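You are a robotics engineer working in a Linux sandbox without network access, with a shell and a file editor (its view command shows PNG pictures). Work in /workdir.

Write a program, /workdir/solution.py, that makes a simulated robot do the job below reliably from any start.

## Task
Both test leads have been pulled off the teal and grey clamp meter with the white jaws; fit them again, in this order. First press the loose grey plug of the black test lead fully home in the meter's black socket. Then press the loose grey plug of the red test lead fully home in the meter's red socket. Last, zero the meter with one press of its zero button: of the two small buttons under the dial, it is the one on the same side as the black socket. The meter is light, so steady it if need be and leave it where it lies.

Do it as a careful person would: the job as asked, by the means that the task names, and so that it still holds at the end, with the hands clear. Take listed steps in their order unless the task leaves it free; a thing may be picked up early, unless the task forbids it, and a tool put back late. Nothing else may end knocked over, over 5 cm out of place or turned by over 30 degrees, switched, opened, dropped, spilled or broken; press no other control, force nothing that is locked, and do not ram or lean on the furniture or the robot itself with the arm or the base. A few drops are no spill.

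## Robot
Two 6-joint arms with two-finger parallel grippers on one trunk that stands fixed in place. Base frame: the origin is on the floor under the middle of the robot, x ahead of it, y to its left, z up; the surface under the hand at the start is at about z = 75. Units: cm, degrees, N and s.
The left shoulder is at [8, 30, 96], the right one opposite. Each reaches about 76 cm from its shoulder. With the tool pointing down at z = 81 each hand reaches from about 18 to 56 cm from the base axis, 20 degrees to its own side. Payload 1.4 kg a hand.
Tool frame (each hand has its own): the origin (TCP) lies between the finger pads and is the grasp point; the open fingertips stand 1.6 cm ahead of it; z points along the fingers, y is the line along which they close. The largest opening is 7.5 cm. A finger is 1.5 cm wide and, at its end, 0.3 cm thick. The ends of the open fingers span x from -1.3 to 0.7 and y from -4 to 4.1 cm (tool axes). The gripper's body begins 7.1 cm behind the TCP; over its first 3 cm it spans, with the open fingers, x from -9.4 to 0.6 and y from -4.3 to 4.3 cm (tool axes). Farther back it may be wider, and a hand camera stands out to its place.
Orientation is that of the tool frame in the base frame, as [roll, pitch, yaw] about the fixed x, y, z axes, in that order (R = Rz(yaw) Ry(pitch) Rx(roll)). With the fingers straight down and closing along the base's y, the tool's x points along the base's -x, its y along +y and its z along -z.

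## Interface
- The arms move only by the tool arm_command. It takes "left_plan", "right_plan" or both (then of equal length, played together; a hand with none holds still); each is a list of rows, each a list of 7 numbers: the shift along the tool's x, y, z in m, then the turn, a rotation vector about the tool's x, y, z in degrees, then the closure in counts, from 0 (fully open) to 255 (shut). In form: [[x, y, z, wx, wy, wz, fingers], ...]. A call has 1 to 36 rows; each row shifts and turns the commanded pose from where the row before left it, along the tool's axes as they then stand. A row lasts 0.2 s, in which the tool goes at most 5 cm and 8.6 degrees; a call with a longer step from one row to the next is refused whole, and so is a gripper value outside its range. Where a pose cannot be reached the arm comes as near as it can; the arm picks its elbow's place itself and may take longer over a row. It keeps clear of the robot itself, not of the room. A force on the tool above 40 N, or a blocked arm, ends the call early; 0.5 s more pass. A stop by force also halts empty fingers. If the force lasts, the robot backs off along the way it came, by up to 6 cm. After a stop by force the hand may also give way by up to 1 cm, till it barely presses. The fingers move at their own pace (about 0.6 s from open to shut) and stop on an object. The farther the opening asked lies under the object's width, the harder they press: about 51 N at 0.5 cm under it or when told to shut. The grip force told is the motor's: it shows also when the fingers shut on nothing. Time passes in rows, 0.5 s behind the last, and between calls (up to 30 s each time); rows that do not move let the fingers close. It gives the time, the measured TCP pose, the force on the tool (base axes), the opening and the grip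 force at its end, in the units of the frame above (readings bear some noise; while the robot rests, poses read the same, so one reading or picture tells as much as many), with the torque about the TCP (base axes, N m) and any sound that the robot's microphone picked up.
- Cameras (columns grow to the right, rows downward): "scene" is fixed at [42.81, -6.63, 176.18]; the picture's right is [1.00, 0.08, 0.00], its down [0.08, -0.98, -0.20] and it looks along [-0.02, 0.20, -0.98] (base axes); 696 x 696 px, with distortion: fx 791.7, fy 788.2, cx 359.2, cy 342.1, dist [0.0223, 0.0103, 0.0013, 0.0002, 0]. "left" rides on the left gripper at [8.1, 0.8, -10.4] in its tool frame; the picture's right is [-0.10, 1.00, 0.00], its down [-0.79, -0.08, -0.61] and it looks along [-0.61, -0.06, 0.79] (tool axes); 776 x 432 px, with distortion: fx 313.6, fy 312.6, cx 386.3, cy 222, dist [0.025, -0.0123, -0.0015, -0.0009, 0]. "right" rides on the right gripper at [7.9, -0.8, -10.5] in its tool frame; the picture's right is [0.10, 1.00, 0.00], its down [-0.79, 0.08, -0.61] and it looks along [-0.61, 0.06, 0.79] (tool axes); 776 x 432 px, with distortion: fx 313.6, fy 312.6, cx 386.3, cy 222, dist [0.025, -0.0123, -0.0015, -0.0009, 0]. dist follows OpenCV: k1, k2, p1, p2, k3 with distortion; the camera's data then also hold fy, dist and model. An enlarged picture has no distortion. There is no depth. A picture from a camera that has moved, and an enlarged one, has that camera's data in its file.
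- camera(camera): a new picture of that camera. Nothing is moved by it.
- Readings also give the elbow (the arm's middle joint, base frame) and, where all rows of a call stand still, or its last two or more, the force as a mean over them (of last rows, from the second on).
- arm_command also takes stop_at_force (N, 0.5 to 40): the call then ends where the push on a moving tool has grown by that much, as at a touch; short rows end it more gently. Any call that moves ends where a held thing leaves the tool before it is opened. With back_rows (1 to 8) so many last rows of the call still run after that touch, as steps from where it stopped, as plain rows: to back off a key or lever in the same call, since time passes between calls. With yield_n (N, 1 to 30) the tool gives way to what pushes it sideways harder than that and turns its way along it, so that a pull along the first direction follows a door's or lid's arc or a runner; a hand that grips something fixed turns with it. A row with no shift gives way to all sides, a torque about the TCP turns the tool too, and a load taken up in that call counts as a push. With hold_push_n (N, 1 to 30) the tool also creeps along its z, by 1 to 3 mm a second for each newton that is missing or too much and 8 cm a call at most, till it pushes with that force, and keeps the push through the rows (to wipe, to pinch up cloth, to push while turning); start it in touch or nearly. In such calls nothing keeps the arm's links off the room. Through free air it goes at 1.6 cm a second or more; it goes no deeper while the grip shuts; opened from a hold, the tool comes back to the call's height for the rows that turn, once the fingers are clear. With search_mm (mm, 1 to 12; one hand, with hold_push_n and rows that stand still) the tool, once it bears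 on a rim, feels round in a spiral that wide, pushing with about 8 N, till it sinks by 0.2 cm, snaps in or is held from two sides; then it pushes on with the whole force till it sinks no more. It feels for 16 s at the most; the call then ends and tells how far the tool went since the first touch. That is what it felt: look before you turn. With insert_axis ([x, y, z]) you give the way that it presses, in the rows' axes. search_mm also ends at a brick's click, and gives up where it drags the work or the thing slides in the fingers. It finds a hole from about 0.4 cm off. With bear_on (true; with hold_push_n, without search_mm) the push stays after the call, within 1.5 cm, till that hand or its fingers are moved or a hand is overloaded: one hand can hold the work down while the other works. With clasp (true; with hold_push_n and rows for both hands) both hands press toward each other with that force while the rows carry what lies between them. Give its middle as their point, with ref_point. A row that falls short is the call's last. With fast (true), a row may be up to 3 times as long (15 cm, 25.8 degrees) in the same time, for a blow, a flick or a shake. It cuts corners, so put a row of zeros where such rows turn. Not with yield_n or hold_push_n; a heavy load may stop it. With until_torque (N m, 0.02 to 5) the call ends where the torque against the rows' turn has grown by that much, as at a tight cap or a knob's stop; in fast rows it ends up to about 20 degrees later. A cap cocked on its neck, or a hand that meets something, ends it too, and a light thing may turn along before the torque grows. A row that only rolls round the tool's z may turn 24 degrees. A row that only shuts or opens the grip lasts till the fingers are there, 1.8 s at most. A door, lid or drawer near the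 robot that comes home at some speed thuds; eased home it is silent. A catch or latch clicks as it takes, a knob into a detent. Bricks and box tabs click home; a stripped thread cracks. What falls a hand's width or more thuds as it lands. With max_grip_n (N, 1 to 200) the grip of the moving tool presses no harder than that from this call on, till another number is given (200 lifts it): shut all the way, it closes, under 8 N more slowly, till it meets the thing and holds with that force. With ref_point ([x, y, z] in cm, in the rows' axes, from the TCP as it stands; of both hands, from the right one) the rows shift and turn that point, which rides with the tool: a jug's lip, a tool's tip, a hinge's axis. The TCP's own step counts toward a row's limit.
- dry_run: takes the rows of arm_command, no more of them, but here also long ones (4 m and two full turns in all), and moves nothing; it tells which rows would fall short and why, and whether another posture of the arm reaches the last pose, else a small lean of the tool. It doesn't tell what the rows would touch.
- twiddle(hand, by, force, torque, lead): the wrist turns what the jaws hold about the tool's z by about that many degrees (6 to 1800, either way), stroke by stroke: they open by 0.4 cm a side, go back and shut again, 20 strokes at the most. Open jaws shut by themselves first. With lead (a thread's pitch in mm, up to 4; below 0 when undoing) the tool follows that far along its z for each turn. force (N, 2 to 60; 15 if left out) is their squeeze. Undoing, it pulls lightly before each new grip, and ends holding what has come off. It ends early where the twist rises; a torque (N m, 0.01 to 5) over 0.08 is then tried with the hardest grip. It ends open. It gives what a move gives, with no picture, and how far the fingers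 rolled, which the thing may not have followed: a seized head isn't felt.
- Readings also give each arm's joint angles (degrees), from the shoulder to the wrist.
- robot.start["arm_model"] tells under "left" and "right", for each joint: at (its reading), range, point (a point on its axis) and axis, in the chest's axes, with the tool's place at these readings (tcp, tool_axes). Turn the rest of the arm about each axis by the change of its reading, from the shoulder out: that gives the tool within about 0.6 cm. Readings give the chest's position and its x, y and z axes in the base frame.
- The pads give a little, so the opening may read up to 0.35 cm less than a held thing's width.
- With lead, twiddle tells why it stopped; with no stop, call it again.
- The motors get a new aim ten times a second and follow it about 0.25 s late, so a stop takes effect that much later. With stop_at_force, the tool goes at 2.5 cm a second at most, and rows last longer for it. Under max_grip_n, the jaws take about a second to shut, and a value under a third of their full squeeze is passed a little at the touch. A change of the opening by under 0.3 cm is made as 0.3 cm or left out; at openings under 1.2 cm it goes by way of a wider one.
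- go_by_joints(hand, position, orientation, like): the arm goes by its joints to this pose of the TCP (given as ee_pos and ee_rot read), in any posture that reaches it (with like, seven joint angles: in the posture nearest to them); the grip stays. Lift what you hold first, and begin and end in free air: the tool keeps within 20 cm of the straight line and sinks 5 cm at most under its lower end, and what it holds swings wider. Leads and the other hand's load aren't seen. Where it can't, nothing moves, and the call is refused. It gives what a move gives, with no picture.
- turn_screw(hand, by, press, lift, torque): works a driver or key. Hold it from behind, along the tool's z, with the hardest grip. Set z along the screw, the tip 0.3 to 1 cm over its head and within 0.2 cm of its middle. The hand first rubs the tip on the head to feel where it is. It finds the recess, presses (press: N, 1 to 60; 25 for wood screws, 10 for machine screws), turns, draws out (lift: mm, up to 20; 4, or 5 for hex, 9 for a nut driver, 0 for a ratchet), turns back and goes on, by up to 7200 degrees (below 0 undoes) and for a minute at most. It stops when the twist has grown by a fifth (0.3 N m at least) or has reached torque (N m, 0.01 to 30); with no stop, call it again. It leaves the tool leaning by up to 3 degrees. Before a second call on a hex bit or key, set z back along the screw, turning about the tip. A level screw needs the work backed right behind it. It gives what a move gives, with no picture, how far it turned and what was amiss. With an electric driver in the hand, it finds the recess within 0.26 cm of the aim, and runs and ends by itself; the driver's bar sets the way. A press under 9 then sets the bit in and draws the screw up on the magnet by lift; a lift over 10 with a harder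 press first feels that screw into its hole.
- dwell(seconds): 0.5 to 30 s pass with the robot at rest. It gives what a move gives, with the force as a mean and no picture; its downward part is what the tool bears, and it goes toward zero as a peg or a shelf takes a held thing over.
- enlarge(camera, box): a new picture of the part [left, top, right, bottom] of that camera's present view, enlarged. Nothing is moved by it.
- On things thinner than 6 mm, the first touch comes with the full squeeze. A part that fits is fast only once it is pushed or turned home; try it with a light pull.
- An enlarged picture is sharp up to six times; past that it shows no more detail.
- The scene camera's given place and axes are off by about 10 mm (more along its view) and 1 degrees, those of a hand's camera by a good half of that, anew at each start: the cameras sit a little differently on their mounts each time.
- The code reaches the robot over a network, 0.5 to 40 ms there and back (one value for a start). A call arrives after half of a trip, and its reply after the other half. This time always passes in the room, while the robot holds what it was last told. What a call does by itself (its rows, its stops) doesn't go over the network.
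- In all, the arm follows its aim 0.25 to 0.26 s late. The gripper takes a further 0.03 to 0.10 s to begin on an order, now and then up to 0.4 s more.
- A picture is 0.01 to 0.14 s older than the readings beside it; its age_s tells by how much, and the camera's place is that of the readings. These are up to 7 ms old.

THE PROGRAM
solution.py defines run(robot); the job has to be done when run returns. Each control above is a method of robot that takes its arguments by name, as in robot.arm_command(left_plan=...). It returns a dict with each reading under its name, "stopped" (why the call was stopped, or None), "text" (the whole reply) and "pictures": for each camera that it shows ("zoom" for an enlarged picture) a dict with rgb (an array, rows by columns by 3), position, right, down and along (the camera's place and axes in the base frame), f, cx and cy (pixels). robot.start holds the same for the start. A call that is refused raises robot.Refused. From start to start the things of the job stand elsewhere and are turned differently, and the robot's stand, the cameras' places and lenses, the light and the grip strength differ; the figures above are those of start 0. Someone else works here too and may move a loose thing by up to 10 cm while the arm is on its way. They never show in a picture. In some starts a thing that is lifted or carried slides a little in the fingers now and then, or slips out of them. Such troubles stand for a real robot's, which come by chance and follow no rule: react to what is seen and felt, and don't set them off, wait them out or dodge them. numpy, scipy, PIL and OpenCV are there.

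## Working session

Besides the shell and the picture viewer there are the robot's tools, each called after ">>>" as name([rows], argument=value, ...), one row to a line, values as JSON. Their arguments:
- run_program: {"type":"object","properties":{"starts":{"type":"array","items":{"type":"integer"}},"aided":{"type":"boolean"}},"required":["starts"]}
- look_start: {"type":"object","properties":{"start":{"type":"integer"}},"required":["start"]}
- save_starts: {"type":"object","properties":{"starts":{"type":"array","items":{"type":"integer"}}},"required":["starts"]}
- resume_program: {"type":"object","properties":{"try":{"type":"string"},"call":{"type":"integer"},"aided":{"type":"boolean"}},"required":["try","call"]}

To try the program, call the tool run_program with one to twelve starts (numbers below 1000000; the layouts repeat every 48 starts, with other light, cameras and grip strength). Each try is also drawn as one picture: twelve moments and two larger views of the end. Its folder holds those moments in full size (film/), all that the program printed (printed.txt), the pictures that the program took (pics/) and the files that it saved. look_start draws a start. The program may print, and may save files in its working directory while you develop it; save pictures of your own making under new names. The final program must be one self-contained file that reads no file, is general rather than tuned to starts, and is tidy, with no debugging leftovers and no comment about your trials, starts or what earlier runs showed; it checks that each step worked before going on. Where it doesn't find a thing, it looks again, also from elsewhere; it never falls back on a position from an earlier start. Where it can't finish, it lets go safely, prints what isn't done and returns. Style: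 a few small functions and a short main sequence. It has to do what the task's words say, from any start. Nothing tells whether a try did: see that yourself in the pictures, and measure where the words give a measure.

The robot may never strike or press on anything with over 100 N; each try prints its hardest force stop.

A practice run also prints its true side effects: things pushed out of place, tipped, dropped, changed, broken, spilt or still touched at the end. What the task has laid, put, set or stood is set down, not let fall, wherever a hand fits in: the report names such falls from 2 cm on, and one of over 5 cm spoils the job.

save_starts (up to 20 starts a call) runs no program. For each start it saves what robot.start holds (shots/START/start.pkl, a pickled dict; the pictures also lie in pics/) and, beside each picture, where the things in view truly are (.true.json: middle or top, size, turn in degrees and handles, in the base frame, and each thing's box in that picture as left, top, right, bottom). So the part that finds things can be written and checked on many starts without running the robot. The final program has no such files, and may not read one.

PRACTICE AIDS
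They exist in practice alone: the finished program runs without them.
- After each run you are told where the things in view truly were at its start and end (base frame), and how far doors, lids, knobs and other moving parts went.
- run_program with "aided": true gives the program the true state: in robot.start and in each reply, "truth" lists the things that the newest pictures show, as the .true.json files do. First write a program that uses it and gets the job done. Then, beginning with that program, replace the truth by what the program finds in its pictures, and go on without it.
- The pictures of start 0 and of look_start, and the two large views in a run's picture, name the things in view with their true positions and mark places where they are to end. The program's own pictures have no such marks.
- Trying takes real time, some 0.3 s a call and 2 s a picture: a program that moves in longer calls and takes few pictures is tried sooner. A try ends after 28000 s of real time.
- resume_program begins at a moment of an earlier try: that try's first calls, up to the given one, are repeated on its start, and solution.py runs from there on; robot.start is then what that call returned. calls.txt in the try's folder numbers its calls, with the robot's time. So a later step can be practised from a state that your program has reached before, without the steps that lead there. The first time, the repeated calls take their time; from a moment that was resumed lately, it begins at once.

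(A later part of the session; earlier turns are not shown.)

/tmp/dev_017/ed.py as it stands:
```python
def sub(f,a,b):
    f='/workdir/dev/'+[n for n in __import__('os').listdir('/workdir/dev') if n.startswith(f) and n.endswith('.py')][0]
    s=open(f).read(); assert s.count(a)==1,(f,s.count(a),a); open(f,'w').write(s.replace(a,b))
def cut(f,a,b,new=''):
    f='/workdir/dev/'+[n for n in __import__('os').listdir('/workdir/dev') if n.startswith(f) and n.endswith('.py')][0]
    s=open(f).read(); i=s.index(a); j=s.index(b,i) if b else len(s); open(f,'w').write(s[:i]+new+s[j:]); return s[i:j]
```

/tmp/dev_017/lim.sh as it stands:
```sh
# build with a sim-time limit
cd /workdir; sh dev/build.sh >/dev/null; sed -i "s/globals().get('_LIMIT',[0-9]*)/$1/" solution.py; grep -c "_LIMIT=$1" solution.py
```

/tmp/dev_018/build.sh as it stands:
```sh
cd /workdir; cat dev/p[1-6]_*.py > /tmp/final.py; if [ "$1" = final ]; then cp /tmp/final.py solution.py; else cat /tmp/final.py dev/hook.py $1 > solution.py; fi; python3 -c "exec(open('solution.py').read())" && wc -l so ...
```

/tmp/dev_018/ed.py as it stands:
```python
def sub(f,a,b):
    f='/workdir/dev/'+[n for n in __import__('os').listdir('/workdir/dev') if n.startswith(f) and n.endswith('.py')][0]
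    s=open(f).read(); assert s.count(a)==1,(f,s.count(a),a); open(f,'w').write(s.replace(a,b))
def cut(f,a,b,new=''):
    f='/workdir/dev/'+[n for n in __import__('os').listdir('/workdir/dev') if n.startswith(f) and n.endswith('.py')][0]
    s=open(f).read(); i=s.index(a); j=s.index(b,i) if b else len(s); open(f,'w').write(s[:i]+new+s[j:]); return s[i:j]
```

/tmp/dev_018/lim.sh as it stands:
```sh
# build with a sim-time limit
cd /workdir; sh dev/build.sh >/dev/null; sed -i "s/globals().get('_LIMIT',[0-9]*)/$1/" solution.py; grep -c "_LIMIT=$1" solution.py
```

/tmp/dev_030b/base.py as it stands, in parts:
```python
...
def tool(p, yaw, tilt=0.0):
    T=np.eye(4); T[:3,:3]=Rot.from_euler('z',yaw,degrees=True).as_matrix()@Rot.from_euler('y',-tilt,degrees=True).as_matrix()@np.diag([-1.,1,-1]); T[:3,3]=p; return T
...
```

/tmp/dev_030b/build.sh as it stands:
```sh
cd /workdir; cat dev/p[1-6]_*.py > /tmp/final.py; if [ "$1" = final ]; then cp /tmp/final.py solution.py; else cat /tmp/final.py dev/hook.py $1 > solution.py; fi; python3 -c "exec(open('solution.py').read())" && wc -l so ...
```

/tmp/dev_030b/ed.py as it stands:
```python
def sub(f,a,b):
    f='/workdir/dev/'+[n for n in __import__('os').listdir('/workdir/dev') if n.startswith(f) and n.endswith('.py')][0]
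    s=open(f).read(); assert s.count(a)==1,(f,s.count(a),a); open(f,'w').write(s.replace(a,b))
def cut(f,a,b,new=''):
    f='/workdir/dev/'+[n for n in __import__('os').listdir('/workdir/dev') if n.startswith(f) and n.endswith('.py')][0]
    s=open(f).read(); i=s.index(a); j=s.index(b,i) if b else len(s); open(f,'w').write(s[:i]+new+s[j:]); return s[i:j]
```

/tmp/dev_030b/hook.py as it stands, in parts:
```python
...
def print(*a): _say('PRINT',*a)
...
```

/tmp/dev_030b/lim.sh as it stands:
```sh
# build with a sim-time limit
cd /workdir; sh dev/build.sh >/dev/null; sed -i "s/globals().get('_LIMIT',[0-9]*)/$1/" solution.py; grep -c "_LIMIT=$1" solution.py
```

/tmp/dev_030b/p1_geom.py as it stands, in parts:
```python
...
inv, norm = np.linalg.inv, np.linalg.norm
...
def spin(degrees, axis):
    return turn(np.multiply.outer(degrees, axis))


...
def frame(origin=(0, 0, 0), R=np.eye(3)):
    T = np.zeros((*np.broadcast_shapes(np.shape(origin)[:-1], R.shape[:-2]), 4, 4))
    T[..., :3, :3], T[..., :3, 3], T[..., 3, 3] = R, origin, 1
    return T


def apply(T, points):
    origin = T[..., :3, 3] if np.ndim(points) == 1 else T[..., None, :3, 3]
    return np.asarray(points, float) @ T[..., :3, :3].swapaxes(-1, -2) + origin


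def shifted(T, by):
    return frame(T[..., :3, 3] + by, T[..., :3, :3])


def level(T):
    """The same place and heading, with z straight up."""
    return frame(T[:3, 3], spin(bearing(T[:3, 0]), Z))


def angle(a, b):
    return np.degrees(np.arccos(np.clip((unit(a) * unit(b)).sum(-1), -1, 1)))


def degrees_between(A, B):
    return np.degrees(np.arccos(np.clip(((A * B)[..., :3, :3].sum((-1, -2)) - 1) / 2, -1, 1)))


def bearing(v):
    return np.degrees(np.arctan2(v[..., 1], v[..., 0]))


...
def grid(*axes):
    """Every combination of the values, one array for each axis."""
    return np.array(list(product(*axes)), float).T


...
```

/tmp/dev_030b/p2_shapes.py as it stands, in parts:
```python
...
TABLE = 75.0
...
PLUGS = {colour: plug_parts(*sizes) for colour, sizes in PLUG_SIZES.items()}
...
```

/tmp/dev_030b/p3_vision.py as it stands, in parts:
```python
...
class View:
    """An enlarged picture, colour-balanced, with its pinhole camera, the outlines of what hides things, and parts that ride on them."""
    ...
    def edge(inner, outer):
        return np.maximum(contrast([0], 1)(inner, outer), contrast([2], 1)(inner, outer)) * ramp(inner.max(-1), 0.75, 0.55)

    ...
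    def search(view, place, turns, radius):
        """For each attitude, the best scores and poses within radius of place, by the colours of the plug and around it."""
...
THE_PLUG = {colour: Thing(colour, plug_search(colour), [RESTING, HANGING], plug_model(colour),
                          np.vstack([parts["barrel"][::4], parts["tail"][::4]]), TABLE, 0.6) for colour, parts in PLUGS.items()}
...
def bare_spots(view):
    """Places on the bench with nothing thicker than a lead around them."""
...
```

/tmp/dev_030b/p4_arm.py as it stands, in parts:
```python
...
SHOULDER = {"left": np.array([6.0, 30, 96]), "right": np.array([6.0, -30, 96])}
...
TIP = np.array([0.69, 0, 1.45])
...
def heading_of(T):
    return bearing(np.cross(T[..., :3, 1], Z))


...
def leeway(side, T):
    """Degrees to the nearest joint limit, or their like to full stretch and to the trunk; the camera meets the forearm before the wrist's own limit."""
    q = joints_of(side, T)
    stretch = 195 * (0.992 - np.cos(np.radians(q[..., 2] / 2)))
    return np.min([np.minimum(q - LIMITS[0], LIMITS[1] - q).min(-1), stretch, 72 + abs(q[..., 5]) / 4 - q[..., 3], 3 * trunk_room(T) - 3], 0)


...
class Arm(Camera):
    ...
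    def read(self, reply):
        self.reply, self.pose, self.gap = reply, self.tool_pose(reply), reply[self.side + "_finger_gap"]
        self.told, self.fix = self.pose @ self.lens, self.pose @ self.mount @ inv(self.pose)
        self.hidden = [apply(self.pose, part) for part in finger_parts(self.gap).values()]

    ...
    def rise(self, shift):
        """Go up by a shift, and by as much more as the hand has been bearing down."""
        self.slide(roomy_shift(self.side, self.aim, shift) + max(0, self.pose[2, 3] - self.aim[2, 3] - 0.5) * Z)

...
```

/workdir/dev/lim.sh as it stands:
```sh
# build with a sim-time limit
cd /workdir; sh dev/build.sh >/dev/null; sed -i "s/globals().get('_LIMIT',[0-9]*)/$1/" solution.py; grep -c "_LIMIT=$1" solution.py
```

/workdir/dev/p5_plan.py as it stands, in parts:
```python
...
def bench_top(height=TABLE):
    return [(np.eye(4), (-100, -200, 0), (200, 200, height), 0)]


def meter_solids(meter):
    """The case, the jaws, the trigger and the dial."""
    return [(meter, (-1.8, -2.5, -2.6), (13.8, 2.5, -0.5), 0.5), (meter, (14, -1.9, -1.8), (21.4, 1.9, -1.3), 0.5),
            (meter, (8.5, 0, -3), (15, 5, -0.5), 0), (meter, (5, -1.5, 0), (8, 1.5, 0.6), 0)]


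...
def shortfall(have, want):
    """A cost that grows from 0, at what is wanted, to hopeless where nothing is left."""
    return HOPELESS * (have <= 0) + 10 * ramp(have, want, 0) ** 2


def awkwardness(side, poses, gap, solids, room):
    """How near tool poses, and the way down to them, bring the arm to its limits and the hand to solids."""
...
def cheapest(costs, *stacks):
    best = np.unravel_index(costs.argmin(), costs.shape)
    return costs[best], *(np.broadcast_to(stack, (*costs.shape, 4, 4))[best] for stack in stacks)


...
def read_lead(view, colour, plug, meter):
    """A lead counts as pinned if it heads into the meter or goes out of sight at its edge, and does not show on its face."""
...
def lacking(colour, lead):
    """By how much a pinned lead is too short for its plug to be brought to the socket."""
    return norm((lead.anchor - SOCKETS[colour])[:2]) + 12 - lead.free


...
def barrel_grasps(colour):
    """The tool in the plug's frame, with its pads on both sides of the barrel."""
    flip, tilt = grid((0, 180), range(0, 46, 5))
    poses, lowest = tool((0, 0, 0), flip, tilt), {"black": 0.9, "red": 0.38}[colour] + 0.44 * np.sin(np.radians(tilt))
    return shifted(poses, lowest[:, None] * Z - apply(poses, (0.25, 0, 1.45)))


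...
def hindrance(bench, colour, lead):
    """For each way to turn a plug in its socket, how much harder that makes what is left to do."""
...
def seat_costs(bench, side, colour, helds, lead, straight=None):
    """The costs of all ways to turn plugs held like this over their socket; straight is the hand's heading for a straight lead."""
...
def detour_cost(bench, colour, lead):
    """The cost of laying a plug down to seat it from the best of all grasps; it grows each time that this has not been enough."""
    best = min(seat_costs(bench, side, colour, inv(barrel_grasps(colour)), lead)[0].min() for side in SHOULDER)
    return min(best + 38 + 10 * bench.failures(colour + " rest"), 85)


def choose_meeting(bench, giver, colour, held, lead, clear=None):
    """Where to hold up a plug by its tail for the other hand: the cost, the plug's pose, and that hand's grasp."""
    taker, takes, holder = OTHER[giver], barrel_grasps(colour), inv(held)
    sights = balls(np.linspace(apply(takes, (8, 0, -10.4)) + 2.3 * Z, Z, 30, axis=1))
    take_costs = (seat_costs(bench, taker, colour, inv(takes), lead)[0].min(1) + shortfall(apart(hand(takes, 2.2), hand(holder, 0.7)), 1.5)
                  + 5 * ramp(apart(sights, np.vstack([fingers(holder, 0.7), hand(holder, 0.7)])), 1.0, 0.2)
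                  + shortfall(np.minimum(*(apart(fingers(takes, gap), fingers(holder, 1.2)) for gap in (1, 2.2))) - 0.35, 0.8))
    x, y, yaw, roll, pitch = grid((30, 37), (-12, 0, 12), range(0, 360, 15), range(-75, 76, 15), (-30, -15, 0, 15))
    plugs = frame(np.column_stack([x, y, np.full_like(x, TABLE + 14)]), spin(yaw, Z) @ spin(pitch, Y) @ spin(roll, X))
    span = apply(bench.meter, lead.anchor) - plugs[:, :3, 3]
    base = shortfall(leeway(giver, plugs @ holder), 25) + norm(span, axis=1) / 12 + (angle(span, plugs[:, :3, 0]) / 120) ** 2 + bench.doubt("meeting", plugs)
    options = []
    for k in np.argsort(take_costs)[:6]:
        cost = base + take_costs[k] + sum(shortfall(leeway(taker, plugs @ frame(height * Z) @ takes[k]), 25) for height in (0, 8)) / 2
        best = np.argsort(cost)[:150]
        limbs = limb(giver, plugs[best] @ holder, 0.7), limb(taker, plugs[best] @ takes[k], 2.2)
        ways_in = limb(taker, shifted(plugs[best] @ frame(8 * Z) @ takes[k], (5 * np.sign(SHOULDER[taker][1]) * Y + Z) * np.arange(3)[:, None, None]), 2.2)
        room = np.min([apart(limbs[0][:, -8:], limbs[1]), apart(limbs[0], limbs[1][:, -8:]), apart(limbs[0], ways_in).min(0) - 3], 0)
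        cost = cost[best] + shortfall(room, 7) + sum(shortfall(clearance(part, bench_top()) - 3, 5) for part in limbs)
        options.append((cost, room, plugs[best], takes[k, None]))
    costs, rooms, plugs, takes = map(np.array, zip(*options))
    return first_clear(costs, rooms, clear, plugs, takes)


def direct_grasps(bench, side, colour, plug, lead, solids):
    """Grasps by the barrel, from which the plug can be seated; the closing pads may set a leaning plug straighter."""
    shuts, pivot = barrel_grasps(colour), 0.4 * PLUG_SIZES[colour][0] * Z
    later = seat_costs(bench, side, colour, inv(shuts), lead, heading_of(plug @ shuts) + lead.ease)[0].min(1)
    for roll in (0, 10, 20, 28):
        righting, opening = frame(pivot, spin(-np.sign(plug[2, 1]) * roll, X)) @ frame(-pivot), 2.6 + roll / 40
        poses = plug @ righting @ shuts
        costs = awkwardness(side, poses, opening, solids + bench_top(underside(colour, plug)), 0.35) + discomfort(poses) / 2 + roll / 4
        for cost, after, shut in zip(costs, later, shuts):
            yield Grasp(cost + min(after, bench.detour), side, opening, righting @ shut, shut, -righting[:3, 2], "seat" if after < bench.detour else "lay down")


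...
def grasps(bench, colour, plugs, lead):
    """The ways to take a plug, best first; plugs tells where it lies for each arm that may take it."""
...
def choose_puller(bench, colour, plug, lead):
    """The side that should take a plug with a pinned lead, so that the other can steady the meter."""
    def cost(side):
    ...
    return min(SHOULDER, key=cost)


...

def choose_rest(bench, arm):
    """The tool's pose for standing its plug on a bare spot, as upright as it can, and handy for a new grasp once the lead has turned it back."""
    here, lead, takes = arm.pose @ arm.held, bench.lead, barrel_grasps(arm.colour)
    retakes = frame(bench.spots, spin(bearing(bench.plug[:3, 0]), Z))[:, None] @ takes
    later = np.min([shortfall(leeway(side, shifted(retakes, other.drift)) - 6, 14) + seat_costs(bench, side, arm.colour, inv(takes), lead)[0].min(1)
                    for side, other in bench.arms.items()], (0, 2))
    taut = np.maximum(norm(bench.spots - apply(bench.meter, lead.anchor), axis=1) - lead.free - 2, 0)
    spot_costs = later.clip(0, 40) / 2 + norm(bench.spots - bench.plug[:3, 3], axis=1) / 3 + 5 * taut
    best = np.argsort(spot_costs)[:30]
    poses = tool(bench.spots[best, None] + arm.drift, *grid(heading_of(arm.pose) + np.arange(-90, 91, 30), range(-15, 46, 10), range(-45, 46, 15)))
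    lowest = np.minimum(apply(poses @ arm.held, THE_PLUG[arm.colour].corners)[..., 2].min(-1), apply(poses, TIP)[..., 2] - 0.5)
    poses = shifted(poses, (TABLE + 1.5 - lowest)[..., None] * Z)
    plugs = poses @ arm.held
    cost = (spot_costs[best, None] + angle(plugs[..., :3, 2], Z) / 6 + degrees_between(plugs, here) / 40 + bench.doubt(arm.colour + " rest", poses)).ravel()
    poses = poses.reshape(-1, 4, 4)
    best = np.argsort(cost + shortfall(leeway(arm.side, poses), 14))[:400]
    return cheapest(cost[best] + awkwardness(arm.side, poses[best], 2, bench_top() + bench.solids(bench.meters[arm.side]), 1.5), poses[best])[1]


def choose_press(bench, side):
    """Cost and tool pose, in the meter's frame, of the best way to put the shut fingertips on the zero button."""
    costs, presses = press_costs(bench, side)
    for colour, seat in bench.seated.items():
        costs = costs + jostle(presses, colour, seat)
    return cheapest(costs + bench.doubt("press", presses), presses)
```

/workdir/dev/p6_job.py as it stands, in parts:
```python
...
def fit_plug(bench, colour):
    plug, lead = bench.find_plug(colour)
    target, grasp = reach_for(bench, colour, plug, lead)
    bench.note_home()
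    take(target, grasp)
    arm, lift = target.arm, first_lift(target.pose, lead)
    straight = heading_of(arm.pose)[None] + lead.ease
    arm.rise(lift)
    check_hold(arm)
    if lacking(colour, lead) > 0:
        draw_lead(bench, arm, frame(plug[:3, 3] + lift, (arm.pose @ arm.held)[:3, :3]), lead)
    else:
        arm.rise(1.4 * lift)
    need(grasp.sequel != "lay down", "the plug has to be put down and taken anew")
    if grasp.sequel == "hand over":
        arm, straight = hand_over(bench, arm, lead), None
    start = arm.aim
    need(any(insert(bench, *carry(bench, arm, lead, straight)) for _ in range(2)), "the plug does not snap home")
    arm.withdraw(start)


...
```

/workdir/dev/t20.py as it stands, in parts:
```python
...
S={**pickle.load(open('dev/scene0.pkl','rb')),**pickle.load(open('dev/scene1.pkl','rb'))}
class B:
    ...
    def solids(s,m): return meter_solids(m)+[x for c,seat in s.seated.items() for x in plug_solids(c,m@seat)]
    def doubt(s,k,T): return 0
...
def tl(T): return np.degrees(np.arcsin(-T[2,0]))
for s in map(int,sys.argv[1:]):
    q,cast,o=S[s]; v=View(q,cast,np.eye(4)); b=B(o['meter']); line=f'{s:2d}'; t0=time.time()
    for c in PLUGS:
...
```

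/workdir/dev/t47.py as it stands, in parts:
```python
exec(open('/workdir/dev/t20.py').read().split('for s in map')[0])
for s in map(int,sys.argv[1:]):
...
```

```bash
cd /workdir; cat > dev/t48.py <<'E'
# lay-downs: commanded turn against the turn that stayed
import re,glob,sys
for f in sorted(glob.glob('runs/0[12]*_start*/log.txt')+glob.glob('runs/03*_start*/log.txt')):
    plug=None; last=None; taken=None; rel=None
    for l in open(f):
        m=re.search(r'move (\w) \d+ \[(.*?)\] h(-?\d+) t(-?\d+) r(-?\d+)',l)
        if m: last=(m[1],[float(x) for x in m[2].split()],*map(int,m.groups()[2:]))
        if ' TAKEN' in l: taken=last; gap=l.split()[-1]
        if 'DONE lay_down' in l: rel=last
        m=re.search(r'PLUG (\w+) \[(.*?)\] z\[(.*?)\] h(-?\d+).*ease (-?\d+)',l)
        if m:
            p=(m[1],[float(x) for x in m[2].split()],[float(x) for x in m[3].split()],int(m[4]),int(m[5]))
            if rel and plug and taken and p[0]==plug[0]:
                w=lambda a:(a+180)%360-180
                print(f[5:-8].ljust(12),p[0][0],gap,'from',[round(x) for x in plug[1][:2]],'to',[round(x) for x in p[1][:2]],'hand',[round(x) for x in rel[1][:2]],'| turn cmd',w(rel[2]-taken[2]),'got',w(p[3]-plug[3]),'ease',plug[4],p[4],'| roll cmd',rel[4]-taken[4],'up',plug[2][2],p[2][2])
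            plug=p; rel=None
E
python3 dev/t48.py
```

```text
012_start13  b 0.97 from [34, 10] to [45, 4] hand [43, 6] | turn cmd 38 got 21 ease 112 41 | roll cmd -7 up 0.99 0.85
015_start13  b 0.98 from [34, 10] to [38, 15] hand [40, 19] | turn cmd 30 got 12 ease 112 86 | roll cmd -5 up 0.99 0.65
015_start2   b 0.99 from [39, -2] to [35, 3] hand [34, 4] | turn cmd 1 got -15 ease -187 -170 | roll cmd -5 up 0.93 0.86
015_start2   b 0.49 from [32, 0] to [37, -9] hand [40, -12] | turn cmd -57 got -49 ease -57 -22 | roll cmd 37 up 0.24 0.04
015_start7   r 0.57 from [31, -11] to [36, -10] hand [37, -8] | turn cmd -29 got 16 ease 93 80 | roll cmd 43 up 0.13 0.51
017_start0   b 0.99 from [38, 16] to [45, 1] hand [46, -2] | turn cmd 49 got 57 ease 32 -30 | roll cmd 2 up 1.0 1.0
017_start0   b 0.99 from [45, 1] to [50, 12] hand [51, 10] | turn cmd 32 got 15 ease -30 -20 | roll cmd -2 up 1.0 0.7
017_start0   b 0.99 from [50, 12] to [44, 5] hand [44, 2] | turn cmd -73 got -43 ease -20 -20 | roll cmd 21 up 0.7 1.0
017_start0   b 0.99 from [44, 5] to [45, 1] hand [46, -3] | turn cmd 19 got 29 ease -20 -21 | roll cmd -5 up 1.0 1.0
017_start0   b 0.99 from [45, 1] to [50, 12] hand [51, 10] | turn cmd 64 got 42 ease -21 -26 | roll cmd -5 up 1.0 0.49
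017_start0   b 0.99 from [50, 12] to [44, 7] hand [46, 5] | turn cmd -4 got -32 ease -26 -6 | roll cmd 38 up 0.49 0.74
017_start0   r 0.98 from [38, 9] to [46, 0] hand [46, -4] | turn cmd 122 got 80 ease 2 -59 | roll cmd -1 up 0.99 0.95
017_start3   b 0.99 from [34, 22] to [38, 17] hand [40, 18] | turn cmd 19 got -2 ease -93 -81 | roll cmd 12 up 0.83 0.77
017_start3   b 0.97 from [38, 17] to [47, 7] hand [49, 7] | turn cmd -59 got -19 ease -81 -62 | roll cmd -11 up 0.77 0.75
018_start11  b 0.99 from [48, 22] to [49, 23] hand [47, 17] | turn cmd 0 got -3 ease 37 38 | roll cmd 2 up 1.0 1.0
018_start15  r 0.98 from [46, 3] to [41, -3] hand [42, -4] | turn cmd -38 got -1 ease 140 113 | roll cmd 1 up 0.98 0.98
018_start16  b 0.98 from [29, 14] to [28, 19] hand [34, 19] | turn cmd -31 got 27 ease 15 -78 | roll cmd 0 up -0.01 0.07
018_start17  b 1.0 from [30, -6] to [45, -21] hand [40, -4] | turn cmd 134 got -36 ease -134 -50 | roll cmd -3 up 1.0 0.63
018_start18  b 0.99 from [29, 3] to [50, 6] hand [49, 7] | turn cmd -134 got -30 ease 30 -61 | roll cmd -6 up 0.72 1.0
018_start18  b 0.99 from [50, 6] to [45, 20] hand [51, 15] | turn cmd -77 got -180 ease -61 17 | roll cmd -35 up 1.0 1.0
018_start18  b 0.99 from [45, 20] to [53, -25] hand [39, 16] | turn cmd -79 got 61 ease 17 -58 | roll cmd 3 up 1.0 0.67
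018_start5   b 1.01 from [53, 15] to [50, 18] hand [48, 20] | turn cmd -1 got 0 ease -26 -27 | roll cmd -4 up 1.0 1.0
018_start5   r 1.01 from [35, -4] to [35, -3] hand [37, 3] | turn cmd 61 got 25 ease 42 18 | roll cmd -1 up 0.99 0.97
018_start5   r 0.97 from [35, -3] to [35, -5] hand [40, -6] | turn cmd -31 got -12 ease 18 30 | roll cmd 1 up 0.97 0.96
018_start5   r 0.97 from [35, -5] to [36, -1] hand [38, 2] | turn cmd 30 got 13 ease 30 16 | roll cmd 1 up 0.96 0.99
022_start15  b 0.98 from [44, 18] to [54, -4] hand [52, -4] | turn cmd -51 got -97 ease -73 16 | roll cmd 1 up 1.0 0.43
022_start15  b 0.98 from [54, -4] to [51, -11] hand [51, -12] | turn cmd -44 got -85 ease 16 19 | roll cmd 39 up 0.43 0.99
022_start17  b 1.14 from [30, -6] to [33, 0] hand [35, -2] | turn cmd -1 got -17 ease -134 -116 | roll cmd 0 up 1.0 1.0
022_start17  r 0.53 from [39, -18] to [33, -15] hand [36, -15] | turn cmd 4 got 22 ease 162 149 | roll cmd 10 up 1.0 1.0
022_start18  b 0.99 from [29, 3] to [30, 3] hand [36, 2] | turn cmd -30 got 17 ease 30 53 | roll cmd -8 up 0.72 0.85
022_start25  b 0.57 from [44, 2] to [33, -11] hand [34, -10] | turn cmd -19 got -21 ease -45 -116 | roll cmd -38 up 0.25 0.44
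022_start25  b 0.59 from [33, -11] to [40, -3] hand [37, 1] | turn cmd 116 got 124 ease -116 -24 | roll cmd -56 up 0.44 0.01
022_start5   b 1.01 from [53, 15] to [55, -1] hand [54, 0] | turn cmd -35 got -49 ease -26 21 | roll cmd -4 up 1.0 0.99
022_start5   b 1.01 from [55, -1] to [48, -5] hand [48, -3] | turn cmd -30 got -30 ease 21 52 | roll cmd -4 up 0.99 1.0
028_start23  r 0.96 from [45, -9] to [58, 18] hand [53, 15] | turn cmd -33 got 44 ease 61 30 | roll cmd 8 up 1.0 0.87
028_start23  r 0.96 from [58, 18] to [40, 29] hand [40, 29] | turn cmd -15 got 2 ease 30 65 | roll cmd 1 up 0.87 1.0
028_start23  r 0.53 from [40, 29] to [56, 23] hand [53, 24] | turn cmd 22 got 17 ease 65 6 | roll cmd 2 up 1.0 0.95
028_start27  b 0.98 from [41, 6] to [40, 0] hand [38, -2] | turn cmd 0 got -15 ease 86 137 | roll cmd -2 up 1.0 1.0
028_start28  r 0.97 from [35, -18] to [36, 9] hand [34, 10] | turn cmd -60 got -65 ease -124 -40 | roll cmd 2 up 1.0 0.49
028_start28  r 0.97 from [37, 9] to [46, -12] hand [41, -14] | turn cmd 0 got -81 ease -29 -50 | roll cmd -8 up 0.3 -0.1
028_start29  b 0.99 from [46, -5] to [48, -15] hand [49, -15] | turn cmd 35 got 19 ease 79 42 | roll cmd 1 up 0.99 0.94
028_start29  b 0.99 from [48, -15] to [52, -8] hand [53, -8] | turn cmd 79 got 32 ease 42 12 | roll cmd -13 up 0.94 0.94
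028_start29  b 0.99 from [52, -8] to [48, -14] hand [49, -13] | turn cmd -60 got -35 ease 12 74 | roll cmd 4 up 0.94 0.95
028_start29  b 0.99 from [48, -14] to [47, -6] hand [49, -6] | turn cmd 146 got 62 ease 74 -15 | roll cmd -19 up 0.95 0.26
028_start29  b 0.62 from [42, -10] to [50, -13] hand [49, -12] | turn cmd 63 got -6 ease -5 -2 | roll cmd -11 up 0.92 0.16
028_start29  b 0.5 from [50, -13] to [41, 3] hand [41, 4] | turn cmd -37 got -35 ease -2 56 | roll cmd -37 up 0.16 0.81
030_start36  r 0.98 from [35, -9] to [34, -10] hand [39, -9] | turn cmd 128 got 38 ease 34 8 | roll cmd 0 up 0.99 0.72
030_start36  r 0.56 from [34, -10] to [36, -13] hand [40, -12] | turn cmd -4 got 0 ease 8 16 | roll cmd 47 up 0.72 0.81
030_start36  r 0.58 from [36, -13] to [36, -5] hand [40, -7] | turn cmd -94 got -7 ease 16 5 | roll cmd 41 up 0.81 0.96
030_start36  r 0.97 from [36, -5] to [37, -9] hand [41, -7] | turn cmd 60 got 14 ease 5 3 | roll cmd -4 up 0.96 0.96
030_start38  r 1.01 from [28, -12] to [39, -14] hand [39, -16] | turn cmd 0 got -32 ease 14 43 | roll cmd 2 up 0.26 0.74
030_start40  b 0.97 from [31, 11] to [39, 12] hand [41, 12] | turn cmd 0 got 19 ease 112 110 | roll cmd 2 up 1.0 1.0
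030_start41  b 0.98 from [53, 7] to [47, 10] hand [43, 9] | turn cmd 1 got 6 ease -63 -67 | roll cmd -1 up 0.99 0.04
030_start41  r 0.59 from [36, -7] to [40, -15] hand [40, -13] | turn cmd 96 got 18 ease 28 26 | roll cmd -46 up 0.56 0.88
030_start41  r 0.98 from [40, -15] to [43, -14] hand [44, -13] | turn cmd -61 got -31 ease 26 41 | roll cmd -8 up 0.88 1.0
030_start41  r 1.01 from [43, -14] to [43, 6] hand [40, 5] | turn cmd 32 got 37 ease 41 -12 | roll cmd 0 up 1.0 1.0
030_start44  b 0.98 from [41, 8] to [38, 2] hand [39, 0] | turn cmd -10 got 10 ease -177 174 | roll cmd 0 up 1.0 0.34
030_start45  r 0.96 from [46, -17] to [40, -18] hand [42, -18] | turn cmd -1 got -6 ease -67 -65 | roll cmd 3 up 1.0 1.0
030_start45  r 0.99 from [40, -18] to [46, -17] hand [46, -13] | turn cmd 0 got 1 ease -65 -66 | roll cmd 1 up 1.0 0.98
030_start45  r 0.99 from [46, -17] to [35, -8] hand [37, -9] | turn cmd 30 got 34 ease -66 -80 | roll cmd 0 up 0.98 0.97
030_start45  r 0.96 from [35, -8] to [40, -4] hand [41, -6] | turn cmd 30 got -6 ease -80 -96 | roll cmd 8 up 0.97 0.98
030_start45  r 0.96 from [40, -4] to [41, -4] hand [42, 0] | turn cmd -1 got -11 ease -96 -86 | roll cmd 3 up 0.98 0.98
030_start45  r 0.96 from [41, -4] to [41, 1] hand [42, 3] | turn cmd 31 got -10 ease -86 -36 | roll cmd -3 up 0.98 0.98
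030_start45  r 0.96 from [41, 1] to [32, 4] hand [40, 4] | turn cmd -30 got -8 ease -36 -30 | roll cmd 3 up 0.98 0.06
030_start45  r 0.54 from [32, 4] to [38, 4] hand [40, 3] | turn cmd -66 got -58 ease -31 20 | roll cmd 69 up 0.06 -0.19
030_start45  r 0.58 from [38, 4] to [36, 0] hand [40, -3] | turn cmd -86 got 22 ease 20 9 | roll cmd 55 up -0.19 0.12
030_start47  r 0.97 from [32, -3] to [34, -6] hand [41, -2] | turn cmd 0 got 5 ease 37 31 | roll cmd 4 up 0.95 0.99
```

```bash
cd /workdir; cat > dev/t49.py <<'E'
import re,glob,sys,numpy as np
w=lambda a:(a+180)%360-180
R=[]
for f in sorted(glob.glob('runs/0[12]*_start*/log.txt')+glob.glob('runs/03*_start*/log.txt')):
    plug=None; last=None; taken=None; rel=None; drift=None
    for l in open(f):
        m=re.search(r'SURVEY \[(.*?)\] z\[.*?\] h(-?\d+)',l)
        if m: M=(np.array([float(x) for x in m[1].split()])[:2],np.radians(int(m[2])))
        m=re.search(r'move (\w) \d+ \[(.*?)\] h(-?\d+) t(-?\d+) r(-?\d+)',l)
        if m: last=(m[1],np.array([float(x) for x in m[2].split()]),*map(int,m.groups()[2:]))
        if ' TAKEN' in l: taken=last; gap=float(l.split()[-1])
        if 'DONE lay_down' in l: rel=last
        m=re.search(r'PLUG (\w+) \[(.*?)\] z\[(.*?)\] h(-?\d+) anchor \[(.*?)\].*ease (-?\d+)',l)
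        if m:
            a=np.array([float(x) for x in m[5].split()]); c,s=np.cos(M[1]),np.sin(M[1]); a=M[0]+[c*a[0]-s*a[1],s*a[0]+c*a[1]]
            p=(m[1],np.array([float(x) for x in m[2].split()])[:2],[float(x) for x in m[3].split()],int(m[4]),int(m[6]),a)
            if rel and plug and taken and p[0]==plug[0]:
                d=(rel[1]-taken[1])[:2]; h=np.radians(plug[3]); t=np.array([np.cos(h),np.sin(h)]); n=np.array([-t[1],t[0]])
                b=lambda v:np.degrees(np.arctan2(v[1],v[0]))
                R.append([w(p[3]-plug[3]),w(rel[2]-taken[2]),w(b(plug[5]-plug[1]-d)-b(plug[5]-plug[1])),d@n,d@t,plug[4],w(b(12*t-d)-plug[3]),*(p[1]-plug[1]-d),gap])
            plug=p; rel=None
R=np.array(R); print(len(R)); R=R[abs(R[:,0])<130]
for cols in ([1],[1,2],[1,3],[1,6],[1,2,3],[1,2,3,5],[1,2,6]):
    A=R[:,cols]; wt=np.ones(len(R))
    for _ in range(10):
        x=np.linalg.lstsq(A*wt[:,None],R[:,0]*wt,rcond=None)[0]; e=A@x-R[:,0]; wt=1/np.sqrt(1+(e/15)**2)
    print(cols,x.round(2),'median',np.median(abs(e)).round(0),'p80',np.percentile(abs(e),80).round(0))
print(np.percentile(np.linalg.norm(R[:,7:9],axis=1),[25,50,75,90]))
E
python3 dev/t49.py
```

```text
67
[1] [0.41] median 16.0 p80 32.0
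[1, 2] [0.39 0.24] median 15.0 p80 30.0
[1, 3] [ 0.3  -2.18] median 11.0 p80 29.0
[1, 6] [0.28 0.34] median 14.0 p80 32.0
[1, 2, 3] [ 0.29 -0.15 -2.71] median 9.0 p80 30.0
[1, 2, 3, 5] [ 0.28 -0.14 -2.5   0.04] median 11.0 p80 28.0
[1, 2, 6] [0.28 0.03 0.32] median 14.0 p80 33.0
[1.11421444 2.67355928 5.81937164 8.76360843]
```

```bash
cd /workdir; cat > dev/t50.py <<'E'
src=open('dev/t20.py').read(); exec(src[:src.index('for s in map')])
for s in map(int,sys.argv[1:]):
    q,cast,o=S[s]; v=View(q,cast,np.eye(4)); b=B(o['meter']); c='black'
    P=o[c].copy(); P[2,3]+=TABLE-apply(P,THE_PLUG[c].corners)[:,2].min(); lead=read_lead(v,c,P,b.meter); b.hindrance=hindrance(b,c,lead); b.detour=99
    print(s,'meter',b.meter[:2,3].round(),round(bearing(b.meter[:3,0])),'plug',P[:2,3].round(),round(bearing(P[:3,0])))
    print(' hind',b.hindrance[::2].round().astype(int))
    for side in SHOULDER:
        G=sorted(direct_grasps(b,side,c,P,lead,b.solids(b.meter)),key=lambda g:g.cost)
        for flip in (0,1):
            g=next(g for g in G if int(g.tool[0,0]>0)==flip); costs,seats=seat_costs(b,side,c,inv(g.shut)[None],lead); k=costs.argmin()
            allc=seat_costs(b,side,c,inv(np.split(barrel_grasps(c),2)[flip]),lead)[0]; j=np.unravel_index(allc.argmin(),allc.shape)
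            print(f'  {side} flip{flip} cost {g.cost:.0f} tilt {tl(P@g.tool):.0f} seat {costs.min():.0f} yaw {6*k} hind {b.hindrance[k]:.0f} | ideal {allc.min():.0f} tilt {5*j[0]} yaw {6*j[1]}')
E
python3 dev/t50.py 10 39 45 27
```

```text
10 meter [65.  1.] -180 plug [44. 20.] 150
 hind [47 31  5  2  0  0  0  0  0  0  0  0  2  2  2  2  2 41 44 44 44 44 44 44 44 44 44 44 46 45]
  left flip0 cost 130 tilt 45 seat 16 yaw 144 hind 2 | ideal 16 tilt 45 yaw 144
  left flip1 cost 68 tilt 45 seat 66 yaw 324 hind 44 | ideal 66 tilt 45 yaw 324
  right flip0 cost 143 tilt 45 seat 31 yaw 198 hind 3 | ideal 31 tilt 45 yaw 198
  right flip1 cost 135 tilt 45 seat 23 yaw 42 hind 1 | ideal 23 tilt 45 yaw 42
39 meter [52.  1.] 126 plug [31.  4.] -15
 hind [41 39  4  1  0  0  0  0  0  0  0  0  0  0  0  1  3 27 68 74 74 74 74 74 74 74 74 74 74 15]
  left flip0 cost 100 tilt -0 seat 121 yaw 90 hind 0 | ideal 3 tilt 25 yaw 162
  left flip1 cost 114 tilt 30 seat 3 yaw 78 hind 0 | ideal 3 tilt 35 yaw 84
  right flip0 cost 100 tilt -0 seat 126 yaw 102 hind 0 | ideal 39 tilt 40 yaw 204
  right flip1 cost 102 tilt -0 seat 126 yaw 90 hind 0 | ideal 1 tilt 25 yaw 96
45 meter [54. -7.] 92 plug [33. -9.] 15
 hind [37 37  9  4  2  1  0  0  0  0  0  0  0  0 22 48 59 59 59 59 59 59 59 59 59 59 60 61 60 11]
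  left flip0 cost 99 tilt -0 seat 126 yaw 138 hind 0 | ideal 49 tilt 45 yaw 174
  left flip1 cost 100 tilt -0 seat 127 yaw 108 hind 0 | ideal 5 tilt 40 yaw 84
  right flip0 cost 56 tilt 25 seat 44 yaw 342 hind 8 | ideal 41 tilt 30 yaw 342
  right flip1 cost 114 tilt 25 seat 1 yaw 132 hind 0 | ideal 1 tilt 25 yaw 132
27 meter [52. 20.] 152 plug [41.  7.] 90
 hind [40 40  5  2  0  0  0  0  0  0  0  2  2  2  2  2  3  4 13 79 79 79 79 79 79 79 79 80 15 15]
  left flip0 cost 114 tilt 15 seat 1 yaw 114 hind 0 | ideal 1 tilt 5 yaw 90
  left flip1 cost 0 tilt 15 seat 0 yaw 84 hind 0 | ideal 0 tilt 15 yaw 84
  right flip0 cost 99 tilt 20 seat 126 yaw 90 hind 0 | ideal 125 tilt 10 yaw 84
  right flip1 cost 209 tilt 10 seat 125 yaw 84 hind 0 | ideal 125 tilt 15 yaw 84
```

```bash
cd /workdir; python3 - <<'E'
exec(open('dev/ed.py').read())
cut('p5_','def choose_rest','def choose_press','''def choose_rest(bench, arm):
    """The tool's pose for standing its plug on a bare spot, as upright as it can, and handy for a new grasp.
    Once let go, the plug keeps about a third of its turn, and its tail trails after a shift to the side."""
    here, plug, lead, takes = arm.pose @ arm.held, level(bench.plug), bench.lead, barrel_grasps(arm.colour)
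    spots, turns = np.repeat(bench.spots, 7, 0), np.tile(np.arange(-90, 91, 30), len(bench.spots))
    kept = 0.3 * (bearing((inv(plug) @ here)[:3, 0]) + turns) - np.clip(2.2 * apply(inv(plug), spots)[:, 1], -50, 50)
    retakes = frame(spots, spin(kept, Z) @ plug[:3, :3])[:, None] @ takes
    later = np.min([np.maximum(20 - leeway(side, shifted(retakes, other.drift)), 0) + seat_costs(bench, side, arm.colour, inv(takes), lead)[0].min(1)
                    for side, other in bench.arms.items()], (0, 2))
    taut = np.maximum(norm(spots - apply(bench.meter, lead.anchor), axis=1) - lead.free - 2, 0)
    spot_costs = (later + inland(bench, spots)) / 2 + norm(spots - plug[:3, 3], axis=1) / 3 + 5 * taut
    spot_costs += shortfall(leeway(arm.side, frame(spots + arm.drift, spin(turns, Z) @ arm.pose[:3, :3])) + 20, 20) / 5
    best, (tilt, roll) = np.argsort(spot_costs)[:250], grid(range(-15, 46, 10), range(-45, 46, 15))
    poses = tool(spots[best, None] + arm.drift, heading_of(arm.pose) + turns[best, None], tilt, roll)
    lowest = np.minimum(apply(poses @ arm.held, THE_PLUG[arm.colour].corners)[..., 2].min(-1), apply(poses, TIP)[..., 2] - 0.5)
    poses = shifted(poses, (TABLE + 1.5 - lowest)[..., None] * Z)
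    plugs = poses @ arm.held
    cost = (spot_costs[best, None] + angle(plugs[..., :3, 2], Z) / 6 + degrees_between(plugs, here) / 40 + bench.doubt(arm.colour + " rest", poses)).ravel()
    poses = poses.reshape(-1, 4, 4)
    best = np.argsort(cost + shortfall(leeway(arm.side, poses), 14))[:400]
    return cheapest(cost[best] + awkwardness(arm.side, poses[best], 2, bench_top() + bench.solids(bench.meters[arm.side]), 1.5), poses[best])[1]


''')
sub('p5_','''def meter_solids(meter):''','''def inland(bench, places):
    """How far ahead places have to be shifted to lie well behind the bench's front edge."""
    front = (bench.spots[:, 0] + 0.3 * abs(bench.spots[:, 1] - places[..., None, 1])).min(-1)
    return np.clip(front + 4 - places[..., 0], 0, 8)


def meter_solids(meter):''')
sub('p5_','''(angle(span, plugs[:, :3, 0]) / 120) ** 2 + bench.doubt("meeting", plugs)
''','''(angle(span, plugs[:, :3, 0]) / 120) ** 2
    base += inland(bench, plugs[:, :3, 3]) / 4 + bench.doubt("meeting", plugs)
''')
sub('p6_','''        arm.rise(1.4 * lift)
''','''        arm.rise(1.4 * lift + inland(bench, plug[:3, 3] + 2.4 * lift) * X)
''')
s=open('dev/t20.py').read()
s=s.replace("b=B(o['meter']); line","b=B(o['meter']); b.spots=bare_spots(v); line")
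open('dev/t20.py','w').write(s)
E
cat > dev/t51.py <<'E'
src=open('dev/t20.py').read(); exec(src[:src.index('for s in map')])
if sys.argv[1]=='edge':
  for s in range(48):
    q,cast,o=S[s]; v=View(q,cast,np.eye(4)); b=B(o['meter']); b.spots=bare_spots(v)
    print(s,len(b.spots),b.spots[:,0].min(),'meter',o['meter'][:2,3].round(),[(o[c][:2,3].round(),inland(b,o[c][:3,3]).round(1)) for c in PLUGS])
  sys.exit()
for s in map(int,sys.argv[1:]):
    q,cast,o=S[s]; v=View(q,cast,np.eye(4)); b=B(o['meter']); b.spots=bare_spots(v); c='black'
    P=o[c].copy(); P[2,3]+=TABLE-apply(P,THE_PLUG[c].corners)[:,2].min(); lead=read_lead(v,c,P,b.meter); b.hindrance=hindrance(b,c,lead); b.detour=detour_cost(b,c,lead); b.lead=lead
    for it in range(3):
        b.plug=P; sides=[choose_puller(b,c,P,lead)] if lacking(c,lead)>0 and not it else list(SHOULDER)
        g=grasps(b,c,{k:P for k in sides},lead)[0]; print(s,P[:2,3].round(),round(bearing(P[:3,0])),f'{g.side} {g.sequel} {g.cost:.0f} hand h{heading_of(P@g.tool):.0f} t{tl(P@g.tool):.0f}')
        if g.sequel!='lay down': break
        if lacking(c,lead)>0: b.lead=lead=lead._replace(free=lead.free+lacking(c,lead))
        arm=type('A',(),dict(pose=shifted(P@g.shut,7*Z),held=inv(g.shut),colour=c,side=g.side,drift=0*Z))
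        t0=time.time(); T=choose_rest(b,arm); N=T@arm.held; turnd=bearing((inv(level(P))@N)[:3,0]); kept=0.3*turnd-np.clip(2.2*apply(inv(level(P)),N[:3,3])[1],-50,50)
        print('   rest',N[:2,3].round(),f'turn {turnd:.0f} kept {kept:.0f} lean {angle(N[:3,2],Z):.0f} lee {leeway(g.side,T):.0f} {time.time()-t0:.1f}s')
        P=frame([*N[:2,3],TABLE],spin(bearing(P[:3,0])+kept,Z))
E
python3 dev/t51.py edge; python3 dev/t51.py 10 39 45 27 12
```

```text
0 91 34.0 meter [53.  2.] [(array([38., 16.]), np.float64(2.5)), (array([38.,  9.]), np.float64(1.2))]
1 56 32.0 meter [51.  6.] [(array([32., 18.]), np.float64(5.7)), (array([41., -4.]), np.float64(0.0))]
2 138 30.0 meter [48.  3.] [(array([40., -2.]), np.float64(0.0)), (array([33., -8.]), np.float64(3.1))]
3 129 30.0 meter [51. -2.] [(array([34., 21.]), np.float64(1.8)), (array([33., -3.]), np.float64(3.1))]
4 105 34.0 meter [47.  1.] [(array([35., 10.]), np.float64(5.0)), (array([30., -4.]), np.float64(8.0))]
5 133 36.0 meter [62. -5.] [(array([53., 15.]), np.float64(0.0)), (array([35., -4.]), np.float64(6.4))]
6 119 30.0 meter [48.  4.] [(array([31., 25.]), np.float64(4.5)), (array([31.,  3.]), np.float64(4.9))]
7 116 34.0 meter [51.  1.] [(array([39.,  1.]), np.float64(0.0)), (array([ 31., -10.]), np.float64(8.0))]
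8 148 36.0 meter [49. -5.] [(array([40., -8.]), np.float64(1.9)), (array([32., -9.]), np.float64(8.0))]
9 125 38.0 meter [61. -7.] [(array([49., -2.]), np.float64(0.0)), (array([39., -7.]), np.float64(5.3))]
10 78 34.0 meter [65.  1.] [(array([44., 20.]), np.float64(0.0)), (array([38.,  2.]), np.float64(1.1))]
11 83 40.0 meter [58. -6.] [(array([48., 22.]), np.float64(0.0)), (array([42., -1.]), np.float64(3.8))]
12 65 34.0 meter [49. -0.] [(array([32., 14.]), np.float64(7.7)), (array([42., -9.]), np.float64(0.0))]
13 54 38.0 meter [51.  5.] [(array([35., 11.]), np.float64(8.0)), (array([35., -1.]), np.float64(8.0))]
14 135 30.0 meter [42. -7.] [(array([42.,  5.]), np.float64(0.0)), (array([ 26., -18.]), np.float64(8.0))]
15 56 40.0 meter [61. -6.] [(array([44., 18.]), np.float64(1.9)), (array([46.,  3.]), np.float64(0.0))]
16 110 34.0 meter [53.  9.] [(array([28., 14.]), np.float64(8.0)), (array([ 35., -15.]), np.float64(5.1))]
17 149 34.0 meter [50. -5.] [(array([30., -6.]), np.float64(8.0)), (array([ 40., -11.]), np.float64(0.0))]
18 103 32.0 meter [52. 14.] [(array([28.,  3.]), np.float64(8.0)), (array([ 37., -14.]), np.float64(1.1))]
19 122 34.0 meter [49. -0.] [(array([30.,  5.]), np.float64(8.0)), (array([ 40., -13.]), np.float64(0.0))]
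20 166 36.0 meter [62. -7.] [(array([43.,  2.]), np.float64(0.0)), (array([46., -4.]), np.float64(0.0))]
21 95 34.0 meter [54.  9.] [(array([45.,  7.]), np.float64(0.0)), (array([ 45., -11.]), np.float64(0.0))]
22 81 28.0 meter [39.  5.] [(array([30., 22.]), np.float64(4.3)), (array([41., -7.]), np.float64(0.0))]
23 116 30.0 meter [48.  6.] [(array([41.,  0.]), np.float64(0.0)), (array([45., -9.]), np.float64(0.0))]
24 122 28.0 meter [48. 14.] [(array([24.,  2.]), np.float64(8.0)), (array([ 35., -16.]), np.float64(0.0))]
25 175 28.0 meter [45. -4.] [(array([44.,  2.]), np.float64(0.0)), (array([ 39., -16.]), np.float64(0.0))]
26 101 32.0 meter [52. 14.] [(array([33., 10.]), np.float64(4.3)), (array([49.,  1.]), np.float64(0.0))]
27 61 36.0 meter [52. 20.] [(array([41.,  7.]), np.float64(1.0)), (array([34.,  3.]), np.float64(8.0))]
28 39 42.0 meter [44.  0.] [(array([ 28., -10.]), np.float64(8.0)), (array([ 36., -18.]), np.float64(8.0))]
29 118 38.0 meter [63. -7.] [(array([45., -5.]), np.float64(0.0)), (array([40., -1.]), np.float64(4.5))]
30 49 38.0 meter [58. 12.] [(array([41.,  5.]), np.float64(4.9)), (array([38., -1.]), np.float64(6.5))]
31 110 32.0 meter [47. 15.] [(array([26.,  2.]), np.float64(8.0)), (array([30., -5.]), np.float64(8.0))]
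32 142 30.0 meter [ 47. -10.] [(array([42., 15.]), np.float64(0.0)), (array([35., -6.]), np.float64(0.8))]
33 23 40.0 meter [51.  3.] [(array([37., 23.]), np.float64(8.0)), (array([49., -7.]), np.float64(0.0))]
34 53 42.0 meter [65.  0.] [(array([54.,  8.]), np.float64(0.0)), (array([53., -6.]), np.float64(0.0))]
35 113 34.0 meter [47. -4.] [(array([34., 14.]), np.float64(6.2)), (array([ 43., -11.]), np.float64(0.0))]
36 114 36.0 meter [53. -4.] [(array([44., -5.]), np.float64(0.0)), (array([35., -8.]), np.float64(7.2))]
37 161 28.0 meter [44. -5.] [(array([27.,  6.]), np.float64(7.2)), (array([ 35., -11.]), np.float64(0.0))]
38 98 32.0 meter [48. -2.] [(array([36., 13.]), np.float64(1.2)), (array([ 28., -13.]), np.float64(8.0))]
39 62 34.0 meter [52.  1.] [(array([31.,  4.]), np.float64(8.0)), (array([ 29., -12.]), np.float64(8.0))]
40 145 34.0 meter [53. -5.] [(array([31., 12.]), np.float64(8.0)), (array([ 42., -11.]), np.float64(0.0))]
41 88 38.0 meter [60. -3.] [(array([53.,  7.]), np.float64(0.0)), (array([ 38., -13.]), np.float64(8.0))]
42 62 32.0 meter [51. -5.] [(array([33.,  7.]), np.float64(4.6)), (array([ 31., -11.]), np.float64(8.0))]
43 112 36.0 meter [ 50. -12.] [(array([40., 14.]), np.float64(1.4)), (array([ 37., -13.]), np.float64(4.6))]
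44 46 40.0 meter [57. -8.] [(array([41.,  8.]), np.float64(4.6)), (array([48., -8.]), np.float64(0.0))]
45 90 38.0 meter [54. -7.] [(array([33., -9.]), np.float64(8.0)), (array([ 47., -17.]), np.float64(0.0))]
46 77 38.0 meter [56.  4.] [(array([44., -3.]), np.float64(0.0)), (array([34., -7.]), np.float64(8.0))]
47 169 32.0 meter [57. -9.] [(array([38., -5.]), np.float64(0.0)), (array([32., -3.]), np.float64(6.2))]
10 [44. 20.] 150 left lay down 54 hand h-30 t10
   rest [38. 12.] turn -30 kept -32 lean 5 lee 40 0.1s
10 [38. 12.] 118 right seat 41 hand h118 t45
39 [31.  4.] -15 left lay down 40 hand h-15 t-0
   rest [38. -6.] turn 60 kept 36 lean 5 lee 17 0.2s
39 [38. -6.] 21 left seat 3 hand h21 t25
45 [33. -9.] 15 left lay down 39 hand h15 t-0
   rest [38.  6.] turn -90 kept -56 lean 5 lee 24 0.2s
45 [38.  6.] -41 right seat 1 hand h139 t25
27 [41.  7.] 90 right lay down 38 hand h90 t20
   rest [46.  2.] turn 0 kept 11 lean 5 lee 20 0.2s
27 [46.  2.] 101 left seat 0 hand h-79 t15
12 [32. 14.] 180 left lay down 44 hand h-0 t-10
   rest [42. 17.] turn -37 kept -5 lean 15 lee 22 0.2s
12 [42. 17.] 175 left seat 1 hand h-5 t20
```

```bash
cd /workdir; sh dev/lim.sh 800
```

```text
1
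```

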